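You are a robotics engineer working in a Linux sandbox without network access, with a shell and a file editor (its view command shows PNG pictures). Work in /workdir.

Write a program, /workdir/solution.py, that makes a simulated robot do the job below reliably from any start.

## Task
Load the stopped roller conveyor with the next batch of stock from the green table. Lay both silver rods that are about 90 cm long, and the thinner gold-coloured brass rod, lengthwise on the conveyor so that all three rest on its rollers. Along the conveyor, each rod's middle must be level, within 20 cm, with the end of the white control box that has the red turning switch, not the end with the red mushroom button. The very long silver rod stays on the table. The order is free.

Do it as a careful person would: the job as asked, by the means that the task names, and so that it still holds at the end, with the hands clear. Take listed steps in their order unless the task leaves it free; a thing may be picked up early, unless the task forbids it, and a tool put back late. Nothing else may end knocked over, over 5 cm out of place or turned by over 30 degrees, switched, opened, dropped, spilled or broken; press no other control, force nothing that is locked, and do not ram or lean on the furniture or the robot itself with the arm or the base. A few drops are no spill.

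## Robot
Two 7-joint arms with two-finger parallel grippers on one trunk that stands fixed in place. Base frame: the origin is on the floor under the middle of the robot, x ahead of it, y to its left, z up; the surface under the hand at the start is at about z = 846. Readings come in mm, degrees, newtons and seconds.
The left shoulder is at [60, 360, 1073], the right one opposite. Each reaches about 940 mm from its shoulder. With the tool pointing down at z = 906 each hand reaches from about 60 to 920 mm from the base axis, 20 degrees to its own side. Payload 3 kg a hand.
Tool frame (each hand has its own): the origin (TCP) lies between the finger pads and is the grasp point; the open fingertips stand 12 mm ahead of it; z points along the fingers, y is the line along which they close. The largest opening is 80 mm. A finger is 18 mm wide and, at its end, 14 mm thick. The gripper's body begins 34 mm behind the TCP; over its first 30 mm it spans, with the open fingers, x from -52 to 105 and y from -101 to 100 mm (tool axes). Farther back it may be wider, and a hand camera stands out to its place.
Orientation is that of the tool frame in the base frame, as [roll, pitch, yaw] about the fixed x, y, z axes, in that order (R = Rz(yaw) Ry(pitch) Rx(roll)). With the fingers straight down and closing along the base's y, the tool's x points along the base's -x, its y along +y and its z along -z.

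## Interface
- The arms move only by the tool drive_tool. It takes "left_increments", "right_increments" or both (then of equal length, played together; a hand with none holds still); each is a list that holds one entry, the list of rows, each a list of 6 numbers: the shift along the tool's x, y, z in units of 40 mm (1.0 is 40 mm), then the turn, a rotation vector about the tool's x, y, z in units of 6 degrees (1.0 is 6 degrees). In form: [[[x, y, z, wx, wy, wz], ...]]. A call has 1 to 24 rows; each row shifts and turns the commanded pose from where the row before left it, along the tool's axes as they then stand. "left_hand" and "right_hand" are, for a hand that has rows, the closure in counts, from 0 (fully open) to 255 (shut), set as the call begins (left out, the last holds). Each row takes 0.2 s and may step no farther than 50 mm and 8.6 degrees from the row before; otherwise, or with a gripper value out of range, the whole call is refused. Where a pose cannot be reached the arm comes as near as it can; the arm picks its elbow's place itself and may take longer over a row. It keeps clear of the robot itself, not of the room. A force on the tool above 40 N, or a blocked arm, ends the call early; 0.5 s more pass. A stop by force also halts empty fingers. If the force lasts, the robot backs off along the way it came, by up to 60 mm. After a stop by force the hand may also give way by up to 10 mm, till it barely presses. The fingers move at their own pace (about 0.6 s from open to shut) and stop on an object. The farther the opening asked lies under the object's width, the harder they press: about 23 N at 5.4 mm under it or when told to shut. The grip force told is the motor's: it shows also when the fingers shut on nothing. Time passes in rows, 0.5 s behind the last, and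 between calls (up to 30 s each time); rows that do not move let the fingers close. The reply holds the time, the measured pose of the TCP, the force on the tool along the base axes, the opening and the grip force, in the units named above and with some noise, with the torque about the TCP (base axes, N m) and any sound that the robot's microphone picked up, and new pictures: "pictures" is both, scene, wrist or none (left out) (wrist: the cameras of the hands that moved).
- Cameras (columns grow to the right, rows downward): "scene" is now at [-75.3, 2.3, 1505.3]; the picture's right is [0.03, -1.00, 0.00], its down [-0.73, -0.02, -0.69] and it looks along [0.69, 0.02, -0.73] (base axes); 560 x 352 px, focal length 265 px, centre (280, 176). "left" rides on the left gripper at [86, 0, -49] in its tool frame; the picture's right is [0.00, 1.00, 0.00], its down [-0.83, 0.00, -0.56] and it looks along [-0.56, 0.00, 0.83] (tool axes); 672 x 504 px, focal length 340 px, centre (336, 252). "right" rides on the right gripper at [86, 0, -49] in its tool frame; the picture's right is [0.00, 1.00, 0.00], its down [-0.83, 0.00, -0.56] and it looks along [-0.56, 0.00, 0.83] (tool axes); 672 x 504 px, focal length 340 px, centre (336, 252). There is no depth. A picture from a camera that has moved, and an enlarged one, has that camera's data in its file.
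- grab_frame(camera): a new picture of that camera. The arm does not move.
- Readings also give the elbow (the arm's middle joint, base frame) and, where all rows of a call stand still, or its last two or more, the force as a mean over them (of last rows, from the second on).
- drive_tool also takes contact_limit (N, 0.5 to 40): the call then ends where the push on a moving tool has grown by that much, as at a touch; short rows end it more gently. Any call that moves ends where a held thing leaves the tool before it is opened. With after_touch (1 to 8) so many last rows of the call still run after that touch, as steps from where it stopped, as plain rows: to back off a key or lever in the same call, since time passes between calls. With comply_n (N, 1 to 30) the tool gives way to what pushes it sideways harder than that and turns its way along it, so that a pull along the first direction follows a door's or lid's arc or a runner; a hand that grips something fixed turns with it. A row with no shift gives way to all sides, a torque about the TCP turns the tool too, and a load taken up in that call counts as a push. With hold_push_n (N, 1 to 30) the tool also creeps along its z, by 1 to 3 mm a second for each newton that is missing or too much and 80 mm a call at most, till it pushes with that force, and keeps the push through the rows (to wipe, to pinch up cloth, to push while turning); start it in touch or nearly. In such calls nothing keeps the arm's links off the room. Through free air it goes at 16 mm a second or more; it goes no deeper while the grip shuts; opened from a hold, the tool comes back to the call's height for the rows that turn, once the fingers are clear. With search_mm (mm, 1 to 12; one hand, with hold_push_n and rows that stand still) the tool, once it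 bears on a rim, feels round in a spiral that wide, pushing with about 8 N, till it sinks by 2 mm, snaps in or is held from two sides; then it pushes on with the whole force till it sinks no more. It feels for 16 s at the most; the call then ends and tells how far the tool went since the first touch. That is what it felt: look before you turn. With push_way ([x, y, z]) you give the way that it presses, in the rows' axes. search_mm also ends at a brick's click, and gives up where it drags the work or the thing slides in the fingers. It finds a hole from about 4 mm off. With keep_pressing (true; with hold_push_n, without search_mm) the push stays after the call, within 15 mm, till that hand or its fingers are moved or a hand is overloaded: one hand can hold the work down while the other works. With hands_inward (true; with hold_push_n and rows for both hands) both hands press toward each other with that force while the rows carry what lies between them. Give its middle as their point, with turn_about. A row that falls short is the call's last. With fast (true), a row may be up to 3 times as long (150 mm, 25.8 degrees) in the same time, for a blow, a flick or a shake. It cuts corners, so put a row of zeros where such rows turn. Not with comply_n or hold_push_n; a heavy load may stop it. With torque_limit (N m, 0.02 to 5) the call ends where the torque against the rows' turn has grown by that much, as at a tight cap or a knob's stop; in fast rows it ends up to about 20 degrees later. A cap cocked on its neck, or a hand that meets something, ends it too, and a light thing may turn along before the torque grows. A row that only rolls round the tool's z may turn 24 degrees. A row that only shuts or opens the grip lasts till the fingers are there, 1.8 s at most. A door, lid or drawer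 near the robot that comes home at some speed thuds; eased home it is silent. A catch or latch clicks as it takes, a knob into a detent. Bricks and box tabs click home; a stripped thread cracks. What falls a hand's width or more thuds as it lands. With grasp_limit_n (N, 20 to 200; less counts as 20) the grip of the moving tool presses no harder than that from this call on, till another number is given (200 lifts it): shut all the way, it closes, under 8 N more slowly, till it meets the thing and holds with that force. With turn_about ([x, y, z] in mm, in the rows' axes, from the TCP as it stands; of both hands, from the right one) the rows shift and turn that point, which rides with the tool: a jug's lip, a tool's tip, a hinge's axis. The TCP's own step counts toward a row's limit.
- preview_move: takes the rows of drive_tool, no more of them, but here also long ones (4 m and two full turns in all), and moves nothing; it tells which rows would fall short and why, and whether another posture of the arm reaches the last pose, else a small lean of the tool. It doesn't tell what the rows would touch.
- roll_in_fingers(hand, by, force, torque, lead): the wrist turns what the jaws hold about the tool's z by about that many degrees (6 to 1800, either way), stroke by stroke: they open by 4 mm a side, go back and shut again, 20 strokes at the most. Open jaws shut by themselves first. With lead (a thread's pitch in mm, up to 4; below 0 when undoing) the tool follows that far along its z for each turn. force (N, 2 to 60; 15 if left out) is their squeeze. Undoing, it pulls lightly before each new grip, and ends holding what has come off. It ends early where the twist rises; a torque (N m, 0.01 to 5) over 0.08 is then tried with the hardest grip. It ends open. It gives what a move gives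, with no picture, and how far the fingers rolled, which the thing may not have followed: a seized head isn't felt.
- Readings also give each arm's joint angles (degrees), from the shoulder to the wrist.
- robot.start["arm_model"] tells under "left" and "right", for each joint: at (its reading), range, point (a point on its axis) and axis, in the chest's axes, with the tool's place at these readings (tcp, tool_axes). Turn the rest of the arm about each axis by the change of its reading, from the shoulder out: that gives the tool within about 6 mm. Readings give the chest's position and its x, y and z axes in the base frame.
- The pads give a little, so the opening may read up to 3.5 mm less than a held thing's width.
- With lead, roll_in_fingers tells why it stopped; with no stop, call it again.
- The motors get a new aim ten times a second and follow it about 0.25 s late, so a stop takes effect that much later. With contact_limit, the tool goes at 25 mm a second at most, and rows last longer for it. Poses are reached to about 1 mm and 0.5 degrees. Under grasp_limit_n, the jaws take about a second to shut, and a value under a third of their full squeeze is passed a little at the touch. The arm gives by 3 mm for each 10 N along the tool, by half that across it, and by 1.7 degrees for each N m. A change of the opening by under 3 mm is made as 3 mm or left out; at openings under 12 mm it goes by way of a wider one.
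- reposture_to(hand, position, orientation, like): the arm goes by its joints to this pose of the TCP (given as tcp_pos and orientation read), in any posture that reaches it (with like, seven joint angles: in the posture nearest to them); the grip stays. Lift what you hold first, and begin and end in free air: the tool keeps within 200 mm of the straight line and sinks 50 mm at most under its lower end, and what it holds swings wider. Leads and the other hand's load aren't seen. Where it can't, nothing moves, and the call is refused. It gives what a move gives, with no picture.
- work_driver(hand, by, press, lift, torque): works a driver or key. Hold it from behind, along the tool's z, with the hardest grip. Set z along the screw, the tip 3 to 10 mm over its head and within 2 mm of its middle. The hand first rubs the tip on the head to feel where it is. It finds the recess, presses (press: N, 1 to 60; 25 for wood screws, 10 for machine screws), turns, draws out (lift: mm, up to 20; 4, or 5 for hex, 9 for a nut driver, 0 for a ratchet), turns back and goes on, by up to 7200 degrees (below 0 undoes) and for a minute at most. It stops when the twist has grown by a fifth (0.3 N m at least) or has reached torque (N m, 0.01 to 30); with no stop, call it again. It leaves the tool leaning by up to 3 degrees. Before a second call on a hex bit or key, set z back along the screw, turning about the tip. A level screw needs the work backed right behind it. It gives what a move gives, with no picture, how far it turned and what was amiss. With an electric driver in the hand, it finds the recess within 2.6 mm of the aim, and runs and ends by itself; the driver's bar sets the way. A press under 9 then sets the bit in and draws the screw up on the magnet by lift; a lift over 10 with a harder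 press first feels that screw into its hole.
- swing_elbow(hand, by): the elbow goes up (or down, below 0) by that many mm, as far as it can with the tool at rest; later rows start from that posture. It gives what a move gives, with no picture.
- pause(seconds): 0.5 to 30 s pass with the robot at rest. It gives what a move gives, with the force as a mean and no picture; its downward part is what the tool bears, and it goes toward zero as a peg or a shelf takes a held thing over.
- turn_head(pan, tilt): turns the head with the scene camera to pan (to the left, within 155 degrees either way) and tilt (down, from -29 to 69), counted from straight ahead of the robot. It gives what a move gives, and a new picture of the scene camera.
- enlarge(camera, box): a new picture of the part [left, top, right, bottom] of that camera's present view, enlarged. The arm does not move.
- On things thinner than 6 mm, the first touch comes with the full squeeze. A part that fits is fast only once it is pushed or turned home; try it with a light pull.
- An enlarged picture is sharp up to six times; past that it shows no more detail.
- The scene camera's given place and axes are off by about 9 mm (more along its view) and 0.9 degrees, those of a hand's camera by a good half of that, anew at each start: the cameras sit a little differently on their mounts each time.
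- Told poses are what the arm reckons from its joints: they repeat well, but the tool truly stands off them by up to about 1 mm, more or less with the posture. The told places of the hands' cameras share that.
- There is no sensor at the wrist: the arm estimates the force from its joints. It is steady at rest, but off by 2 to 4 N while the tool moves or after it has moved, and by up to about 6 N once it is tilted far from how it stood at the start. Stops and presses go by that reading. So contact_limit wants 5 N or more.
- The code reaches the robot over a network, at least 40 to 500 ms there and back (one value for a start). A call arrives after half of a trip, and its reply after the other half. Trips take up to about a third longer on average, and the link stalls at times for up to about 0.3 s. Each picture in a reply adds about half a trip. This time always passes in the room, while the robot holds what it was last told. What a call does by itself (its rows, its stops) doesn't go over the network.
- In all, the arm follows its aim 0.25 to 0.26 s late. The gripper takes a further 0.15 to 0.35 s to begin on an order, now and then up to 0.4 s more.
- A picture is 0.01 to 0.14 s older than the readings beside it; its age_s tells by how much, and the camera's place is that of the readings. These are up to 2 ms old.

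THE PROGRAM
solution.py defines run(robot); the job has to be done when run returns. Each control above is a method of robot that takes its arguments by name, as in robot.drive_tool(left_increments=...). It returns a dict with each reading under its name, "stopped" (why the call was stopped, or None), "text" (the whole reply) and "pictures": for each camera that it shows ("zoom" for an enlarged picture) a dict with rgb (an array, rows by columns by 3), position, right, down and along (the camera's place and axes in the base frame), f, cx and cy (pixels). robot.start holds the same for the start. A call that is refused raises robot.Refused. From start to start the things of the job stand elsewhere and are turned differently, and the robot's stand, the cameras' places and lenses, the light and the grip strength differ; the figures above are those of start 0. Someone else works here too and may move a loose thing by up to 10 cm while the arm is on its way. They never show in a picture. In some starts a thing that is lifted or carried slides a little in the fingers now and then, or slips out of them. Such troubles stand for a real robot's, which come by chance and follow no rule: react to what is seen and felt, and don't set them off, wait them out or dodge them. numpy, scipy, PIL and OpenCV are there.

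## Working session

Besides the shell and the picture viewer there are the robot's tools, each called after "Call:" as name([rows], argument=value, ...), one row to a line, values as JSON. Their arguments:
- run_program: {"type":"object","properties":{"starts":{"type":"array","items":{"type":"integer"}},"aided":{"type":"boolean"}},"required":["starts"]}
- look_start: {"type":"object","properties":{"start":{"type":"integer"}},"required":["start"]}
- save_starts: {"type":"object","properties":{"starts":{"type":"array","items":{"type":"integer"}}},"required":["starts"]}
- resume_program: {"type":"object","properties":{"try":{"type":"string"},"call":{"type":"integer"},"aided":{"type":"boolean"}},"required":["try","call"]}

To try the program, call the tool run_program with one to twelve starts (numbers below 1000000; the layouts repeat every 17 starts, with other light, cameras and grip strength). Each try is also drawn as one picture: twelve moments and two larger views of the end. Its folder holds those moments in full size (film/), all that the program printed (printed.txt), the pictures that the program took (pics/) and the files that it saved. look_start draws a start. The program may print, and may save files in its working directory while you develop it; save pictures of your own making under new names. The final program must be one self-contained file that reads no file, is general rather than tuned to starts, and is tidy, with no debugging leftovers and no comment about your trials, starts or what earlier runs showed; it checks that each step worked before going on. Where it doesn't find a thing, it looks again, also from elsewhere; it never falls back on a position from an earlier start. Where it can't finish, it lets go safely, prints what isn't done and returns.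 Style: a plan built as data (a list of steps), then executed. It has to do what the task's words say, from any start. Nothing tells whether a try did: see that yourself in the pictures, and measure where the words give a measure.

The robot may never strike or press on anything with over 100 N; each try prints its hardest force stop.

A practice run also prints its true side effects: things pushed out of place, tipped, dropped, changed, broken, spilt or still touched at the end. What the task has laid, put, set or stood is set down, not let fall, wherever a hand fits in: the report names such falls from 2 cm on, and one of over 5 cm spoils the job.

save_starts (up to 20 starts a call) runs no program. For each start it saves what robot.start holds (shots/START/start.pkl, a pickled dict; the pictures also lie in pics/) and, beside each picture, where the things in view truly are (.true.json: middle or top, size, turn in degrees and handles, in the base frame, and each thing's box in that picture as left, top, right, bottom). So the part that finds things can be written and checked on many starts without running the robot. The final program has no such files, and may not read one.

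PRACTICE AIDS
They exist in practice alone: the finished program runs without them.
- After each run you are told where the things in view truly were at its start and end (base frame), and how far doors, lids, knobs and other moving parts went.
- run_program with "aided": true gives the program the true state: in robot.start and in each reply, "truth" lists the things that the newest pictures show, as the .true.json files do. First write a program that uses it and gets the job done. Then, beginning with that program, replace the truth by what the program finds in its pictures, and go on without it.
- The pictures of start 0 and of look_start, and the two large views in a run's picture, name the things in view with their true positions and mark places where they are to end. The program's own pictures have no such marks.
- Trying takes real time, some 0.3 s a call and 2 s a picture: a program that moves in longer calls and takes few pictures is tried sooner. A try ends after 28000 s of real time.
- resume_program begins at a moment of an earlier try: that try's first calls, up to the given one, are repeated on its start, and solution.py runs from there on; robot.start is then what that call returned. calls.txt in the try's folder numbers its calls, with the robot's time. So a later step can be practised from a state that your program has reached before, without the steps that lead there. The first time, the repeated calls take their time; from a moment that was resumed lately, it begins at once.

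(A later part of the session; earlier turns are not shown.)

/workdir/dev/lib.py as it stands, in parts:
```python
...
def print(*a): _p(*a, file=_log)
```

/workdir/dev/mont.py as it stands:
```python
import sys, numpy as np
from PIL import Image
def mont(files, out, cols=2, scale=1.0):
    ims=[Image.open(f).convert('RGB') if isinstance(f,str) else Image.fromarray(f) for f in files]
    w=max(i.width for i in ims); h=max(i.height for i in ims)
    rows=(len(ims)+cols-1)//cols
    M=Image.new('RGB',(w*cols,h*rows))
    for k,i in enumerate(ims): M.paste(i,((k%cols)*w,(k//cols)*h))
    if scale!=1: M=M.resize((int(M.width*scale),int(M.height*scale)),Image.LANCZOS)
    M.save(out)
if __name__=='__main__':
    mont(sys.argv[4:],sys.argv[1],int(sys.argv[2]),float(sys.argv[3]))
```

Call:
run_program(starts=[13,5,8,16,11,29], aided=true)

```text
start 13: the program ran to its end; ended at 17 s after 15 calls; force stops 0; side effects: none; picture: runs/010_start13/film.png
truly, at the start (base frame, mm): short silver rod middle [780.0, 140.0, 870.0], turned 0.0 degrees; roller conveyor top [475.0, -150.0, 850.0], turned 0.0 degrees; short silver rod middle [879.0, 86.0, 870.0], turned -1.0 degrees; brass rod middle [671.0, -365.0, 862.0], turned 0.0 degrees; red power switch middle [670.0, 195.0, 911.0], turned to 90.0 degrees (shut 0.0, open 90.0); black direction switch middle [670.0, 265.0, 912.0], turned to 0.0 degrees (shut 0.0, open 60.0); conveyor roller middle [475.0, 109.0, 825.0], turned to 0.0 degrees (shut 0.0, open 360.0); conveyor roller middle [475.0, -286.0, 825.0], turned to 0.0 degrees (shut 0.0, open 360.0); green start button middle [670.0, 330.0, 906.0], slid to -0.0 (shut 0.0, open 5.0); conveyor roller middle [475.0, 307.0, 825.0], turned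 to 0.0 degrees (shut 0.0, open 360.0); conveyor roller middle [475.0, -88.0, 825.0], turned to 0.0 degrees (shut 0.0, open 360.0); black stop button middle [670.0, 395.0, 906.0], slid to -0.0 (shut 0.0, open 5.0); conveyor roller middle [475.0, -484.0, 825.0], turned to 0.0 degrees (shut 0.0, open 360.0); blue index button middle [670.0, 465.0, 906.0], slid to -0.0 (shut 0.0, open 5.0)
truly, at the end (base frame, mm): short silver rod middle [780.0, 140.0, 870.0], turned 0.0 degrees; roller conveyor top [475.0, -150.0, 850.0], turned 0.0 degrees; short silver rod middle [879.0, 86.0, 870.0], turned -1.0 degrees; brass rod middle [671.0, -365.0, 862.0], turned 0.0 degrees; red power switch middle [670.0, 195.0, 911.0], turned to 90.0 degrees (shut 0.0, open 90.0); black direction switch middle [670.0, 265.0, 912.0], turned to 0.0 degrees (shut 0.0, open 60.0); green start button middle [670.0, 330.0, 906.0], slid to -0.0 (shut 0.0, open 5.0); conveyor roller middle [475.0, -286.0, 825.0], turned to 0.0 degrees (shut 0.0, open 360.0); conveyor roller middle [475.0, 109.0, 825.0], turned to 0.0 degrees (shut 0.0, open 360.0); long silver rod middle [940.0, -150.0, 870.0], turned 0.0 degrees; black stop button middle [670.0, 395.0, 906.0], slid to -0.0 (shut 0.0, open 5.0)
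truly, parts that move: red power switch turns from 0 (shut) to 90 (open) degrees: 90 at the start, 90 to 90 on the way, 90 at the end; black direction switch turns from 0 (shut) to 60 (open) degrees: 0 at the start, 0 to 0 on the way, 0 at the end; conveyor roller turns from 0 (shut) to 360 (open) degrees: 0 at the start, 0 to 0 on the way, 0 at the end; conveyor roller turns from 0 (shut) to 360 (open) degrees: 0 at the start, 0 to 0 on the way, 0 at the end; green start button slides from 0 (shut) to 5 (open) mm: -0 at the start, -0 to -0 on the way, -0 at the end; conveyor roller turns from 0 (shut) to 360 (open) degrees: 0 at the start, 0 to 0 on the way, 0 at the end; conveyor roller turns from 0 (shut) to 360 (open) degrees: 0 at the start, 0 to 0 on the way, 0 at the end; black stop button slides from 0 (shut) to 5 (open) mm: -0 at the start, -0 to -0 on the way, -0 at the end

start 5: the program ran to its end; ended at 25 s after 15 calls; force stops 0; side effects: none; picture: runs/010_start5/film.png
truly, at the start (base frame, mm): short silver rod middle [725.0, 160.0, 870.0], turned 177.0 degrees; roller conveyor top [425.0, -200.0, 850.0], turned 0.0 degrees; short silver rod middle [815.0, 90.0, 870.0], turned 0.0 degrees; brass rod middle [619.0, -367.0, 862.0], turned -179.0 degrees; red power switch middle [620.0, 145.0, 911.0], turned to 90.0 degrees (shut 0.0, open 90.0); black direction switch middle [620.0, 215.0, 912.0], turned to 0.0 degrees (shut 0.0, open 60.0); green start button middle [620.0, 280.0, 906.0], slid to -0.0 (shut 0.0, open 5.0); conveyor roller middle [425.0, -336.0, 825.0], turned to 0.0 degrees (shut 0.0, open 360.0); black stop button middle [620.0, 345.0, 906.0], slid to -0.0 (shut 0.0, open 5.0); conveyor roller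 middle [425.0, -138.0, 825.0], turned to 0.0 degrees (shut 0.0, open 360.0); blue index button middle [620.0, 415.0, 906.0], slid to -0.0 (shut 0.0, open 5.0); conveyor roller middle [425.0, -534.0, 825.0], turned to 0.0 degrees (shut 0.0, open 360.0); conveyor roller middle [425.0, 257.0, 825.0], turned to 0.0 degrees (shut 0.0, open 360.0); conveyor roller middle [425.0, 59.0, 825.0], turned to 0.0 degrees (shut 0.0, open 360.0); red emergency stop middle [620.0, 485.0, 927.0], slid to 0.0 (shut 0.0, open 8.0)
truly, at the end (base frame, mm): short silver rod middle [725.0, 160.0, 870.0], turned 177.0 degrees; roller conveyor top [425.0, -200.0, 850.0], turned 0.0 degrees; short silver rod middle [815.0, 90.0, 870.0], turned 0.0 degrees; brass rod middle [619.0, -367.0, 862.0], turned -179.0 degrees; red power switch middle [620.0, 145.0, 911.0], turned to 90.0 degrees (shut 0.0, open 90.0); black direction switch middle [620.0, 215.0, 912.0], turned to 0.0 degrees (shut 0.0, open 60.0); green start button middle [620.0, 280.0, 906.0], slid to -0.0 (shut 0.0, open 5.0); black stop button middle [620.0, 345.0, 906.0], slid to -0.0 (shut 0.0, open 5.0); long silver rod middle [890.0, -200.0, 870.0], turned 0.0 degrees; conveyor roller middle [425.0, 59.0, 825.0], turned to 0.0 degrees (shut 0.0, open 360.0); conveyor roller middle [425.0, -336.0, 825.0], turned to 0.0 degrees (shut 0.0, open 360.0); blue index button middle [620.0, 415.0, 906.0], slid to -0.0 (shut 0.0, open 5.0); conveyor roller middle [425.0, -138.0, 825.0], turned to 0.0 degrees (shut 0.0, open 360.0)
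truly, parts that move: red power switch turns from 0 (shut) to 90 (open) degrees: 90 at the start, 90 to 90 on the way, 90 at the end; black direction switch turns from 0 (shut) to 60 (open) degrees: 0 at the start, 0 to 0 on the way, 0 at the end; green start button slides from 0 (shut) to 5 (open) mm: -0 at the start, -0 to -0 on the way, -0 at the end; conveyor roller turns from 0 (shut) to 360 (open) degrees: 0 at the start, 0 to 0 on the way, 0 at the end; black stop button slides from 0 (shut) to 5 (open) mm: -0 at the start, -0 to -0 on the way, -0 at the end; conveyor roller turns from 0 (shut) to 360 (open) degrees: 0 at the start, 0 to 0 on the way, 0 at the end; blue index button slides from 0 (shut) to 5 (open) mm: -0 at the start, -0 to -0 on the way, -0 at the end; conveyor roller turns from 0 (shut) to 360 (open) degrees: 0 at the start, 0 to 0 on the way, 0 at the end

start 8: the program ran to its end; ended at 20 s after 15 calls; force stops 0; side effects: none; picture: runs/010_start8/film.png
truly, at the start (base frame, mm): short silver rod middle [730.0, 40.0, 870.0], turned 0.0 degrees; roller conveyor top [425.0, -250.0, 850.0], turned 0.0 degrees; short silver rod middle [796.0, -40.0, 870.0], turned -179.0 degrees; brass rod middle [647.0, -560.0, 862.0], turned -3.0 degrees; red power switch middle [620.0, 95.0, 911.0], turned to 90.0 degrees (shut 0.0, open 90.0); conveyor roller middle [425.0, -386.0, 825.0], turned to 0.0 degrees (shut 0.0, open 360.0); black direction switch middle [620.0, 165.0, 912.0], turned to 0.0 degrees (shut 0.0, open 60.0); conveyor roller middle [425.0, 9.0, 825.0], turned to 0.0 degrees (shut 0.0, open 360.0); conveyor roller middle [425.0, -584.0, 825.0], turned to 0.0 degrees (shut 0.0, open 360.0);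 green start button middle [620.0, 230.0, 906.0], slid to -0.0 (shut 0.0, open 5.0); conveyor roller middle [425.0, -188.0, 825.0], turned to 0.0 degrees (shut 0.0, open 360.0); conveyor roller middle [425.0, 207.0, 825.0], turned to 0.0 degrees (shut 0.0, open 360.0); black stop button middle [620.0, 295.0, 906.0], slid to -0.0 (shut 0.0, open 5.0); conveyor roller middle [425.0, -782.0, 825.0], turned to 0.0 degrees (shut 0.0, open 360.0); blue index button middle [620.0, 365.0, 906.0], slid to -0.0 (shut 0.0, open 5.0)
truly, at the end (base frame, mm): short silver rod middle [730.0, 40.0, 870.0], turned 0.0 degrees; roller conveyor top [425.0, -250.0, 850.0], turned 0.0 degrees; short silver rod middle [796.0, -40.0, 870.0], turned -179.0 degrees; brass rod middle [647.0, -560.0, 862.0], turned -3.0 degrees; red power switch middle [620.0, 95.0, 911.0], turned to 90.0 degrees (shut 0.0, open 90.0); black direction switch middle [620.0, 165.0, 912.0], turned to 0.0 degrees (shut 0.0, open 60.0); green start button middle [620.0, 230.0, 906.0], slid to -0.0 (shut 0.0, open 5.0); black stop button middle [620.0, 295.0, 906.0], slid to -0.0 (shut 0.0, open 5.0); blue index button middle [620.0, 365.0, 906.0], slid to -0.0 (shut 0.0, open 5.0); long silver rod middle [890.0, -250.0, 870.0], turned 0.0 degrees; conveyor roller middle [425.0, 9.0, 825.0], turned to 0.0 degrees (shut 0.0, open 360.0); conveyor roller middle [425.0, -188.0, 825.0], turned to 0.0 degrees (shut 0.0, open 360.0); conveyor roller middle [425.0, -386.0, 825.0], turned to 0.0 degrees (shut 0.0, open 360.0); conveyor roller middle [425.0, 207.0, 825.0], turned to 0.0 degrees (shut 0.0, open 360.0); red emergency stop middle [620.0, 435.0, 927.0], slid to 0.0 (shut 0.0, open 8.0)
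truly, parts that move: red power switch turns from 0 (shut) to 90 (open) degrees: 90 at the start, 90 to 90 on the way, 90 at the end; conveyor roller turns from 0 (shut) to 360 (open) degrees: 0 at the start, 0 to 0 on the way, 0 at the end; black direction switch turns from 0 (shut) to 60 (open) degrees: 0 at the start, 0 to 0 on the way, 0 at the end; conveyor roller turns from 0 (shut) to 360 (open) degrees: 0 at the start, 0 to 0 on the way, 0 at the end; conveyor roller turns from 0 (shut) to 360 (open) degrees: 0 at the start, 0 to 0 on the way, 0 at the end; green start button slides from 0 (shut) to 5 (open) mm: -0 at the start, -0 to -0 on the way, -0 at the end; conveyor roller turns from 0 (shut) to 360 (open) degrees: 0 at the start, 0 to 0 on the way, 0 at the end; conveyor roller turns from 0 (shut) to 360 (open) degrees: 0 at the start, 0 to 0 on the way, 0 at the end

start 16: the program ran to its end; ended at 15 s after 15 calls; force stops 0; side effects: none; picture: runs/010_start16/film.png
truly, at the start (base frame, mm): short silver rod middle [730.0, 140.0, 870.0], turned 0.0 degrees; roller conveyor top [425.0, -150.0, 850.0], turned 0.0 degrees; short silver rod middle [815.0, 140.0, 870.0], turned 0.0 degrees; brass rod middle [616.0, -271.0, 862.0], turned 170.0 degrees; red power switch middle [620.0, 195.0, 911.0], turned to 90.0 degrees (shut 0.0, open 90.0); black direction switch middle [620.0, 265.0, 912.0], turned to 0.0 degrees (shut 0.0, open 60.0); conveyor roller middle [425.0, -286.0, 825.0], turned to 0.0 degrees (shut 0.0, open 360.0); green start button middle [620.0, 330.0, 906.0], slid to -0.0 (shut 0.0, open 5.0); conveyor roller middle [425.0, 109.0, 825.0], turned to 0.0 degrees (shut 0.0, open 360.0); conveyor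 roller middle [425.0, -484.0, 825.0], turned to 0.0 degrees (shut 0.0, open 360.0); black stop button middle [620.0, 395.0, 906.0], slid to -0.0 (shut 0.0, open 5.0); conveyor roller middle [425.0, 307.0, 825.0], turned to 0.0 degrees (shut 0.0, open 360.0); conveyor roller middle [425.0, -88.0, 825.0], turned to 0.0 degrees (shut 0.0, open 360.0); blue index button middle [620.0, 465.0, 906.0], slid to -0.0 (shut 0.0, open 5.0); red emergency stop middle [620.0, 535.0, 927.0], slid to 0.0 (shut 0.0, open 8.0); long silver rod middle [890.0, -150.0, 870.0], turned 0.0 degrees
truly, at the end (base frame, mm): short silver rod middle [730.0, 140.0, 870.0], turned 0.0 degrees; roller conveyor top [425.0, -150.0, 850.0], turned 0.0 degrees; short silver rod middle [815.0, 140.0, 870.0], turned 0.0 degrees; brass rod middle [616.0, -271.0, 862.0], turned 170.0 degrees; red power switch middle [620.0, 195.0, 911.0], turned to 90.0 degrees (shut 0.0, open 90.0); black direction switch middle [620.0, 265.0, 912.0], turned to 0.0 degrees (shut 0.0, open 60.0); green start button middle [620.0, 330.0, 906.0], slid to -0.0 (shut 0.0, open 5.0); conveyor roller middle [425.0, -286.0, 825.0], turned to 0.0 degrees (shut 0.0, open 360.0); conveyor roller middle [425.0, 109.0, 825.0], turned to 0.0 degrees (shut 0.0, open 360.0); black stop button middle [620.0, 395.0, 906.0], slid to -0.0 (shut 0.0, open 5.0); long silver rod middle [890.0, -150.0, 870.0], turned 0.0 degrees; conveyor roller middle [425.0, -88.0, 825.0], turned to 0.0 degrees (shut 0.0, open 360.0)
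truly, parts that move: red power switch turns from 0 (shut) to 90 (open) degrees: 90 at the start, 90 to 90 on the way, 90 at the end; black direction switch turns from 0 (shut) to 60 (open) degrees: 0 at the start, 0 to 0 on the way, 0 at the end; conveyor roller turns from 0 (shut) to 360 (open) degrees: 0 at the start, 0 to 0 on the way, 0 at the end; green start button slides from 0 (shut) to 5 (open) mm: -0 at the start, -0 to -0 on the way, -0 at the end; conveyor roller turns from 0 (shut) to 360 (open) degrees: 0 at the start, 0 to 0 on the way, 0 at the end; conveyor roller turns from 0 (shut) to 360 (open) degrees: 0 at the start, 0 to 0 on the way, 0 at the end; black stop button slides from 0 (shut) to 5 (open) mm: -0 at the start, -0 to -0 on the way, -0 at the end; conveyor roller turns from 0 (shut) to 360 (open) degrees: 0 at the start, 0 to 0 on the way, 0 at the end

start 11: the program ran to its end; ended at 19 s after 15 calls; force stops 0; side effects: none; picture: runs/010_start11/film.png
truly, at the start (base frame, mm): short silver rod middle [680.0, 90.0, 870.0], turned 0.0 degrees; roller conveyor top [375.0, -200.0, 850.0], turned 0.0 degrees; short silver rod middle [765.0, 90.0, 870.0], turned 0.0 degrees; brass rod middle [532.0, -385.0, 862.0], turned -4.0 degrees; red power switch middle [570.0, 145.0, 911.0], turned to 90.0 degrees (shut 0.0, open 90.0); black direction switch middle [570.0, 215.0, 912.0], turned to 0.0 degrees (shut 0.0, open 60.0); green start button middle [570.0, 280.0, 906.0], slid to -0.0 (shut 0.0, open 5.0); conveyor roller middle [375.0, -336.0, 825.0], turned to 0.0 degrees (shut 0.0, open 360.0); conveyor roller middle [375.0, -534.0, 825.0], turned to 0.0 degrees (shut 0.0, open 360.0); black stop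 button middle [570.0, 345.0, 906.0], slid to -0.0 (shut 0.0, open 5.0); conveyor roller middle [375.0, -138.0, 825.0], turned to 0.0 degrees (shut 0.0, open 360.0); blue index button middle [570.0, 415.0, 906.0], slid to -0.0 (shut 0.0, open 5.0); long silver rod middle [840.0, -200.0, 870.0], turned 0.0 degrees; conveyor roller middle [375.0, 59.0, 825.0], turned to 0.0 degrees (shut 0.0, open 360.0); red emergency stop middle [570.0, 485.0, 927.0], slid to 0.0 (shut 0.0, open 8.0); conveyor roller middle [375.0, 257.0, 825.0], turned to 0.0 degrees (shut 0.0, open 360.0)
truly, at the end (base frame, mm): short silver rod middle [680.0, 90.0, 870.0], turned 0.0 degrees; roller conveyor top [375.0, -200.0, 850.0], turned 0.0 degrees; short silver rod middle [765.0, 90.0, 870.0], turned 0.0 degrees; brass rod middle [532.0, -385.0, 862.0], turned -4.0 degrees; red power switch middle [570.0, 145.0, 911.0], turned to 90.0 degrees (shut 0.0, open 90.0); black direction switch middle [570.0, 215.0, 912.0], turned to 0.0 degrees (shut 0.0, open 60.0); green start button middle [570.0, 280.0, 906.0], slid to -0.0 (shut 0.0, open 5.0); black stop button middle [570.0, 345.0, 906.0], slid to -0.0 (shut 0.0, open 5.0); long silver rod middle [840.0, -200.0, 870.0], turned 0.0 degrees; conveyor roller middle [375.0, 59.0, 825.0], turned to 0.0 degrees (shut 0.0, open 360.0); conveyor roller middle [375.0, -336.0, 825.0], turned to 0.0 degrees (shut 0.0, open 360.0); blue index button middle [570.0, 415.0, 906.0], slid to -0.0 (shut 0.0, open 5.0); conveyor roller middle [375.0, -138.0, 825.0], turned to 0.0 degrees (shut 0.0, open 360.0)
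truly, parts that move: red power switch turns from 0 (shut) to 90 (open) degrees: 90 at the start, 90 to 90 on the way, 90 at the end; black direction switch turns from 0 (shut) to 60 (open) degrees: 0 at the start, 0 to 0 on the way, 0 at the end; green start button slides from 0 (shut) to 5 (open) mm: -0 at the start, -0 to -0 on the way, -0 at the end; conveyor roller turns from 0 (shut) to 360 (open) degrees: 0 at the start, 0 to 0 on the way, 0 at the end; conveyor roller turns from 0 (shut) to 360 (open) degrees: 0 at the start, 0 to 0 on the way, 0 at the end; black stop button slides from 0 (shut) to 5 (open) mm: -0 at the start, -0 to -0 on the way, -0 at the end; conveyor roller turns from 0 (shut) to 360 (open) degrees: 0 at the start, 0 to 0 on the way, 0 at the end; blue index button slides from 0 (shut) to 5 (open) mm: -0 at the start, -0 to -0 on the way, -0 at the end

start 29: the program ran to its end; ended at 23 s after 15 calls; force stops 0; side effects: none; picture: runs/010_start29/film.png
truly, at the start (base frame, mm): short silver rod middle [730.0, 190.0, 870.0], turned 0.0 degrees; roller conveyor top [425.0, -100.0, 850.0], turned 0.0 degrees; short silver rod middle [815.0, 190.0, 870.0], turned 0.0 degrees; brass rod middle [592.0, -228.0, 862.0], turned 6.0 degrees; red power switch middle [620.0, 245.0, 911.0], turned to 90.0 degrees (shut 0.0, open 90.0); black direction switch middle [620.0, 315.0, 912.0], turned to 0.0 degrees (shut 0.0, open 60.0); conveyor roller middle [425.0, 159.0, 825.0], turned to 0.0 degrees (shut 0.0, open 360.0); green start button middle [620.0, 380.0, 906.0], slid to -0.0 (shut 0.0, open 5.0); conveyor roller middle [425.0, 357.0, 825.0], turned to 0.0 degrees (shut 0.0, open 360.0); black stop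 button middle [620.0, 445.0, 906.0], slid to -0.0 (shut 0.0, open 5.0); conveyor roller middle [425.0, -38.0, 825.0], turned to 0.0 degrees (shut 0.0, open 360.0); conveyor roller middle [425.0, -236.0, 825.0], turned to 0.0 degrees (shut 0.0, open 360.0); long silver rod middle [890.0, -100.0, 870.0], turned 0.0 degrees; blue index button middle [620.0, 515.0, 906.0], slid to -0.0 (shut 0.0, open 5.0); conveyor roller middle [425.0, -434.0, 825.0], turned to 0.0 degrees (shut 0.0, open 360.0); red emergency stop middle [620.0, 585.0, 927.0], slid to 0.0 (shut 0.0, open 8.0)
truly, at the end (base frame, mm): short silver rod middle [730.0, 190.0, 870.0], turned 0.0 degrees; roller conveyor top [425.0, -100.0, 850.0], turned 0.0 degrees; short silver rod middle [815.0, 190.0, 870.0], turned 0.0 degrees; brass rod middle [592.0, -228.0, 862.0], turned 6.0 degrees; red power switch middle [620.0, 245.0, 911.0], turned to 90.0 degrees (shut 0.0, open 90.0); black direction switch middle [620.0, 315.0, 912.0], turned to 0.0 degrees (shut 0.0, open 60.0); green start button middle [620.0, 380.0, 906.0], slid to -0.0 (shut 0.0, open 5.0); conveyor roller middle [425.0, -236.0, 825.0], turned to 0.0 degrees (shut 0.0, open 360.0); conveyor roller middle [425.0, 159.0, 825.0], turned to 0.0 degrees (shut 0.0, open 360.0); conveyor roller middle [425.0, -38.0, 825.0], turned to 0.0 degrees (shut 0.0, open 360.0); long silver rod middle [890.0, -100.0, 870.0], turned 0.0 degrees; conveyor roller middle [425.0, -434.0, 825.0], turned to 0.0 degrees (shut 0.0, open 360.0)
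truly, parts that move: red power switch turns from 0 (shut) to 90 (open) degrees: 90 at the start, 90 to 90 on the way, 90 at the end; black direction switch turns from 0 (shut) to 60 (open) degrees: 0 at the start, 0 to 0 on the way, 0 at the end; conveyor roller turns from 0 (shut) to 360 (open) degrees: 0 at the start, 0 to 0 on the way, 0 at the end; green start button slides from 0 (shut) to 5 (open) mm: -0 at the start, -0 to -0 on the way, -0 at the end; conveyor roller turns from 0 (shut) to 360 (open) degrees: 0 at the start, 0 to 0 on the way, 0 at the end; black stop button slides from 0 (shut) to 5 (open) mm: -0 at the start, -0 to -0 on the way, -0 at the end; conveyor roller turns from 0 (shut) to 360 (open) degrees: 0 at the start, 0 to 0 on the way, 0 at the end; conveyor roller turns from 0 (shut) to 360 (open) degrees: 0 at the start, 0 to 0 on the way, 0 at the end
```

```bash
cd /workdir; grep -h -o "err [^F]*" runs/010_start13/log.txt | tr '\n' ' '; cat > dev/mos.py <<'EOF'
import pickle, numpy as np, cv2, sys
sys.path.insert(0,'dev')
from mont import mont
def proj(p,P):
    d=P-p['position']; z=d@p['along']
    return p['cx']+p['f']*(d@p['right'])/z, p['cy']+p['f']*(d@p['down'])/z, z
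outs=[]
for st in (13,5,16,11):
    S=pickle.load(open(f'runs/010_start{st}/shots.pkl','rb'))[4:]
    Y,X=np.meshgrid(np.arange(850,-1150,-2.),np.arange(1050,220,-2.)); P=np.stack([X,Y,X*0+870],-1)
    best=np.full(X.shape,1e9); M=np.zeros(X.shape+(3,),'u1')
    for c,p,l,t in S:
        u,v,z=proj(p,P); im=cv2.remap(p['rgb'],u.astype('f4'),v.astype('f4'),cv2.INTER_LINEAR)
        ok=(z>0)&(u>0)&(u<671)&(v>0)&((v<345)|((abs(u-336)<110)&(v<450)))
        d=np.where(ok,np.linalg.norm(P-p['position'],axis=-1),2e9); m=d<best; M[m]=im[m]; best[m]=d[m]
    outs.append(M)
mont(outs,'pics/a.png',2,.9)
EOF
python3 dev/mos.py
```

```text
err [ 0.4  0.1 -0.2] [ 0.1 -0.2 -0. ]  err [-0.7  0.3  0.7] [-0.1  0.  -0.2]  err [-0.3 -0.3  0.3] [-0.3  0.1 -0. ]  err [ 0.5 -0.2  0.8] [0.3 0.  0.2]  err [ 0.4 -0.7  0.9] [-0.02  0.02 -0.31]  err [-1.3  1.   0.8] [-0.09 -0.17 -0.22]  err [ 1.  -0.8 -1.2] [0.5 0.1 0.1]  err [ 0.2 -0.5 -0.3] [-0.2  0.2  0.3]  err [-0.1  0.1  0.9] [-0.1 -0.2 -0.1]  err [0.3 0.5 0. ] [-0.2  0.1 -0.1]  
```

View /workdir/pics/a.png

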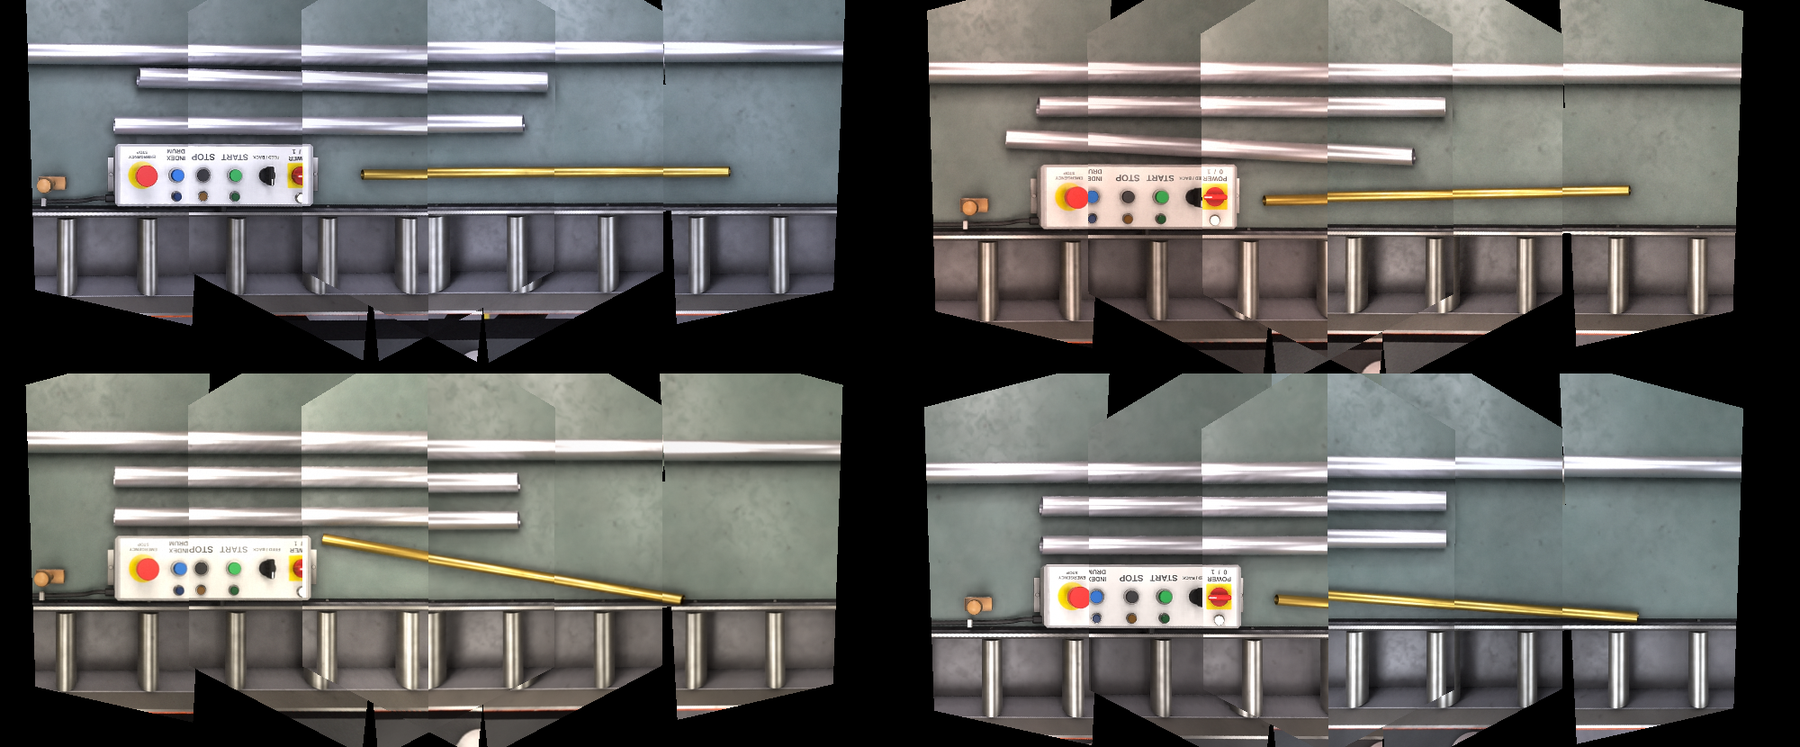

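```bash
cd /workdir && ls && ls dev runs && cat dev/lib.py && cat dev/e3.py && cat dev/e6.py && cat dev/mos.py
```

```text
dev
pics
runs
shots
solution.py
start0
dev:
e1.py
e2.py
e3.py
e4.py
e5.py
e6.py
lib.py
mont.py
mos.py
xs.py
z.py

runs:
002_start1
003_start0
004_start0
005_start0
005_start10
005_start13
005_start5
006_start10
006_start13
006_start5
007_start0
008_start1
008_start2
008_start3
008_start4
008_start6
008_start7
008_start8
008_start9
009_start1
009_start20
009_start21
009_start22
009_start4
009_start9
010_start11
010_start13
010_start16
010_start29
010_start5
010_start8
import numpy as np, pickle
from scipy.spatial.transform import Rotation as Rot
np.set_printoptions(precision=2, suppress=True, linewidth=200)
def ori(yaw=0, lean=0, nod=0):
    """fingers down; yaw about z from the start orientation; lean: fingers toward +x; nod: fingers toward +y"""
    R = Rot.from_euler('z', yaw, degrees=True).as_matrix() @ np.diag([-1., 1, -1])
    return Rot.from_euler('y', -lean, degrees=True).as_matrix() @ Rot.from_euler('x', nod, degrees=True).as_matrix() @ R
class Bot:
    def __init__(s, robot):
        s.r = robot; s.last = robot.start; s.shots = []
    def pose(s, h):
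        return np.array(s.last[h+'_tcp_pos'], float), Rot.from_euler('xyz', s.last[h+'_orientation'], degrees=True).as_matrix()
    def rows(s, h, p1, R1, n):
        p0, R0 = s.pose(h)
        rv = Rot.from_matrix(R0.T @ R1).as_rotvec()
        out = []
        for i in range(n):
            Ri = R0 @ Rot.from_rotvec(rv*i/n).as_matrix()
            out.append([float(v) for v in np.r_[Ri.T @ (p1-p0)/n/40, np.degrees(rv)/n/6]])
        return out
    def move(s, step=40, turn=7, tail=0, say=True, **kw):
        tg = {h: kw.pop(h) for h in ('left', 'right') if h in kw}
        n = 1
        for h, (p, R) in tg.items():
            p0, R0 = s.pose(h)
            n = max(n, int(np.ceil(np.linalg.norm(np.array(p)-p0)/step)), int(np.ceil(np.degrees(Rot.from_matrix(R0.T@R).magnitude())/turn)))
        rows = {h: s.rows(h, np.array(p, float), R, n)+[[0.]*6]*tail for h, (p, R) in tg.items()}
        for i in range(0, n+tail, 24):
            s.last = s.r.drive_tool(**{h+'_increments': [r[i:i+24]] for h, r in rows.items()}, **kw)
            if s.last['stopped']: break
        if say:
            for h, (p, R) in tg.items():
                p0, R0 = s.pose(h)
                print('t', s.last['t'], h, 'to', np.array(p), 'err', p0-p, np.degrees(Rot.from_matrix(R0@R.T).as_rotvec()), 'F', s.last[h+'_ft_force'], 'T', s.last[h+'_ft_torque'], 'w', s.last[h+'_gripper_width'], s.last[h+'_gripper_force'], 'q', s.last[h+'_joint angles'], s.last['stopped'])
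        return s.last
    def grip(s, n=4, **kw):
        a = {}
        for h, c in kw.items():
            a[h+'_increments'] = [[[0.]*6]*n]; a[h+'_hand'] = int(c)
        s.last = s.r.drive_tool(**a)
        for h in kw: print('grip', h, kw[h], s.last[h+'_gripper_width'], s.last[h+'_gripper_force'], 'F', s.last[h+'_ft_force'], 'T', s.last[h+'_ft_torque'], s.last[h+'_tcp_pos'], s.last[h+'_orientation'])
    def shot(s, cam):
        r = s.r.grab_frame(camera=cam)
        s.shots.append((cam, r['pictures'][cam], {k: v for k, v in s.last.items() if k not in ('pictures', 'text')}, r.get('truth')))
        return r
    def save(s):
        pickle.dump(s.shots, open('shots.pkl', 'wb'))
_log = open('log.txt', 'w', buffering=1); _p = print
def print(*a): _p(*a, file=_log)
SH = {'left': np.array([60, 360, 1073.]), 'right': np.array([60, -360, 1073.])}
YAW = {'left': -90, 'right': 90}
def stretch(h, p, R):
    z = R[:, 2]; a = np.array(p)-207*z-SH[h]
    r = a-(a@z)*z
    return np.hypot(np.linalg.norm(r)-88, a@z)
def cnt(w): return int(round(255*(1-w/80.2)))
def run(robot):
    b = Bot(robot)
    def truth(cam='scene'):
        r = b.shot(cam)
        for t in r['truth']:
            if 'rod' in t['name']: print('    T', t['name'], t['centre'], t['yaw'], t['tilt'])
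        return r['truth']
    park = dict(left=([450, 480, 1200], ori(-90)), right=([450, -480, 1200], ori(90)))
    b.move(**park, say=False)
    b.last = robot.turn_head(pan=-5, tilt=42)
    T = truth()
    cx = [t for t in T if t['name'] == 'roller conveyor'][0]['top'][0]
    goal = [t for t in T if t['name'] == 'black direction switch'][0]['centre'][1]-115
    def rods(T, name): return sorted([t for t in T if t['name'] == name and t['centre'][0] > cx+100], key=lambda t: t['centre'][0])
    for name, lane, r in (('brass rod', 0, 12.5), ('short silver rod', -56, 20), ('short silver rod', 56, 20)):
        for attempt in range(3):
            rs = rods(truth(), name)
            if not rs: break
            t = rs[0]
            c = np.array(t['centre'], float); yaw = (t['yaw']+90) % 180-90
            d = np.array([-np.sin(np.radians(yaw)), np.cos(np.radians(yaw)), 0])
            grips = {'right': 0} if r < 15 else {'left': goal+210-c[1], 'right': -340}
            if r > 15:
                grips['left'] = np.clip(grips['left'], 100, 400) if c[0] > cx+345 else goal-45-c[1]
                grips['right'] = -380
            lean = {}
            for h, s in grips.items():
                for l in [0]+[3, 6, 9, 12, 15]:
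                    lean[h] = l
                    if stretch(h, c+s*d+[0, 0, 3], ori(YAW[h]+yaw, l)) < 712: break
            print('ROD', name, c, yaw, grips, lean)
            def at(c, yaw, extra=0):
                d = np.array([-np.sin(np.radians(yaw)), np.cos(np.radians(yaw)), 0])
                return {h: (c+s*d+[0, 0, 3], ori(YAW[h]+yaw, lean[h])) for h, s in grips.items()}
            up = lambda z: np.array([0, 0, z])
            b.move(**at(c+up(110), yaw), **{h+'_hand': cnt(2*r+6) for h in grips}, say=False)
            b.move(**at(c+up(50), yaw), tail=2)
            for h in grips: T2 = truth(h)
            c2 = min([np.array(t['centre'], float) for t in T2 if t['name'] == name] or [c], key=lambda q: np.linalg.norm(q-c))
            if np.linalg.norm(c2-c) > 3:
                print('MOVED', c, c2); b.move(**park, say=False); continue
            b.move(**at(c, yaw), contact_limit=8)
            b.grip(n=6, **{h: 255 for h in grips})
            zc = 40 if r < 15 else 108
            b.move(**at(c+up(zc), yaw), step=15, tail=2)
            g = np.array([cx+lane, goal-(60 if r < 15 else 0), 850+r])
            if r > 15: g[1] = np.clip(c[1], goal-80, goal+80)
            if r < 15:
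                b.move(**at(np.array([g[0], c[1], g[2]+zc]), 0), step=20)
            if not b.last['stopped']: b.move(**at(g+up(zc), 0), step=20, tail=2)
            if b.last['stopped'] or any(abs(b.last[h+'_gripper_width']-2*r) > 4 for h in grips):
                print('LOST', b.last['text']); truth()
                b.last = robot.pause(seconds=2); truth(); b.save(); return
            truth()
            b.move(**at(g+up(8), 0), step=15)
            b.move(**at(g+up(-1), 0), step=2, tail=2)
            b.grip(**{h: cnt(2*r+7) for h in grips})
            b.move(**at(g+up(120), 0), step=20)
            b.move(**park, say=False)
            break
    truth()
    b.save()
def cnt(w): return int(round(255*(1-w/80.2)))
def run(robot):
    b = Bot(robot)
    T = robot.start['truth']
    cx = [t for t in T if t['name'] == 'roller conveyor'][0]['top'][0]
    b.move(left=([430, 330, 1120], ori(-90)), right=([430, -330, 1120], ori(90)), tail=2)
    b.shot('left'); b.shot('right')
    b.move(left=([cx-20, 250, 1020], ori(-90)), right=([cx-20, -250, 1020], ori(90)), tail=2)
    b.shot('left'); b.shot('right')
    x = cx+215
    for (yl, nl), (yr, nr) in (((560, 20), (-790, -20)), ((330, 0), (-520, 0)), ((80, 0), (-280, 0))):
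        b.move(left=([x, yl, 1180], ori(-90, 5, nl)), right=([x, yr, 1180], ori(90, 5, nr)), tail=2)
        b.shot('left'); b.shot('right')
    b.save()
import pickle, numpy as np, cv2, sys
sys.path.insert(0,'dev')
from mont import mont
def proj(p,P):
    d=P-p['position']; z=d@p['along']
    return p['cx']+p['f']*(d@p['right'])/z, p['cy']+p['f']*(d@p['down'])/z, z
outs=[]
for st in (13,5,16,11):
    S=pickle.load(open(f'runs/010_start{st}/shots.pkl','rb'))[4:]
    Y,X=np.meshgrid(np.arange(850,-1150,-2.),np.arange(1050,220,-2.)); P=np.stack([X,Y,X*0+870],-1)
    best=np.full(X.shape,1e9); M=np.zeros(X.shape+(3,),'u1')
    for c,p,l,t in S:
        u,v,z=proj(p,P); im=cv2.remap(p['rgb'],u.astype('f4'),v.astype('f4'),cv2.INTER_LINEAR)
        ok=(z>0)&(u>0)&(u<671)&(v>0)&((v<345)|((abs(u-336)<110)&(v<450)))
        d=np.where(ok,np.linalg.norm(P-p['position'],axis=-1),2e9); m=d<best; M[m]=im[m]; best[m]=d[m]
    outs.append(M)
mont(outs,'pics/a.png',2,.9)
```

View /workdir/start0/pics/000_scene.png

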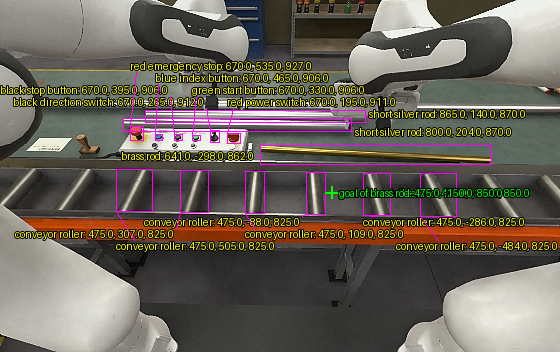

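```bash
cd /workdir && cat dev/mont.py && python3 - <<'E'
import pickle,sys
sys.path.insert(0,'dev')
from mont import mont
S=pickle.load(open('runs/010_start13/shots.pkl','rb'))
mont([s[1]['rgb'] for s in S[:4]],'pics/a.png',2,1.0)
mont([s[1]['rgb'] for s in S[4:]],'pics/b.png',2,1.0)
print(S[0][1].keys())
for t in S[4][3]: print(t)
E
```

```text
import sys, numpy as np
from PIL import Image
def mont(files, out, cols=2, scale=1.0):
    ims=[Image.open(f).convert('RGB') if isinstance(f,str) else Image.fromarray(f) for f in files]
    w=max(i.width for i in ims); h=max(i.height for i in ims)
    rows=(len(ims)+cols-1)//cols
    M=Image.new('RGB',(w*cols,h*rows))
    for k,i in enumerate(ims): M.paste(i,((k%cols)*w,(k//cols)*h))
    if scale!=1: M=M.resize((int(M.width*scale),int(M.height*scale)),Image.LANCZOS)
    M.save(out)
if __name__=='__main__':
    mont(sys.argv[4:],sys.argv[1],int(sys.argv[2]),float(sys.argv[3]))
dict_keys(['position', 'right', 'down', 'along', 'f', 'cx', 'cy', 'age_s', 'rgb'])
{'name': 'short silver rod', 'centre': [780.0, 140.0, 870.0], 'size': [40.0, 900.0, 40.0], 'yaw': 0.0, 'tilt': 0, 'foot_top_z': [850.0, 890.0]}
{'name': 'roller conveyor', 'top': [475.0, -150.0, 850.0], 'size': [176.0, 3200.0], 'yaw': 0.0}
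{'name': 'short silver rod', 'centre': [879.0, 86.0, 870.0], 'size': [40.0, 900.0, 40.0], 'yaw': -1.0, 'tilt': 0, 'foot_top_z': [850.0, 890.0]}
{'name': 'brass rod', 'centre': [671.0, -365.0, 862.0], 'size': [25.0, 800.0, 25.0], 'yaw': 0.0, 'tilt': 0, 'foot_top_z': [850.0, 875.0]}
{'name': 'red emergency stop', 'centre': [670.0, 535.0, 927.0], 'handles': [[670.0, 535.0, 933.0]], 'moves': 'slides', 'axis': [0.0, 0.0, -1.0], 'now': 0.0, 'shut_open': [0.0, 8.0]}
{'name': 'blue index button', 'centre': [670.0, 465.0, 906.0], 'handles': [[670.0, 465.0, 912.0]], 'moves': 'slides', 'axis': [0.0, 0.0, -1.0], 'now': -0.0, 'shut_open': [0.0, 5.0]}
{'name': 'black stop button', 'centre': [670.0, 395.0, 906.0], 'handles': [[670.0, 395.0, 912.0]], 'moves': 'slides', 'axis': [0.0, 0.0, -1.0], 'now': -0.0, 'shut_open': [0.0, 5.0]}
{'name': 'rubber stamp', 'centre': [650.0, 730.0, 889.0], 'size': [62.0, 32.0, 78.0], 'yaw': 90.0, 'tilt': 0, 'foot_top_z': [850.0, 928.0], 'handles': [[650.0, 730.0, 911.0]]}
{'name': 'green start button', 'centre': [670.0, 330.0, 906.0], 'handles': [[670.0, 330.0, 912.0]], 'moves': 'slides', 'axis': [0.0, 0.0, -1.0], 'now': -0.0, 'shut_open': [0.0, 5.0]}
{'name': 'black direction switch', 'centre': [670.0, 265.0, 912.0], 'handles': [[670.0, 265.0, 918.0]], 'moves': 'turns', 'axis': [0.0, 0.0, -1.0], 'pivot': [670.0, 265.0, 900.0], 'now': 0.0, 'shut_open': [0.0, 60.0]}
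{'name': 'conveyor roller', 'centre': [475.0, 505.0, 825.0], 'moves': 'turns', 'axis': [-1.0, 0.0, 0.0], 'pivot': [475.0, 505.0, 825.0], 'now': 0.0, 'shut_open': [0.0, 360.0]}
{'name': 'conveyor roller', 'centre': [475.0, -879.0, 825.0], 'moves': 'turns', 'axis': [-1.0, 0.0, 0.0], 'pivot': [475.0, -879.0, 825.0], 'now': 0.0, 'shut_open': [0.0, 360.0]}
{'name': 'conveyor roller', 'centre': [475.0, -682.0, 825.0], 'moves': 'turns', 'axis': [-1.0, 0.0, 0.0], 'pivot': [475.0, -682.0, 825.0], 'now': 0.0, 'shut_open': [0.0, 360.0]}
{'name': 'conveyor roller', 'centre': [475.0, 702.0, 825.0], 'moves': 'turns', 'axis': [-1.0, 0.0, 0.0], 'pivot': [475.0, 702.0, 825.0], 'now': 0.0, 'shut_open': [0.0, 360.0]}
```

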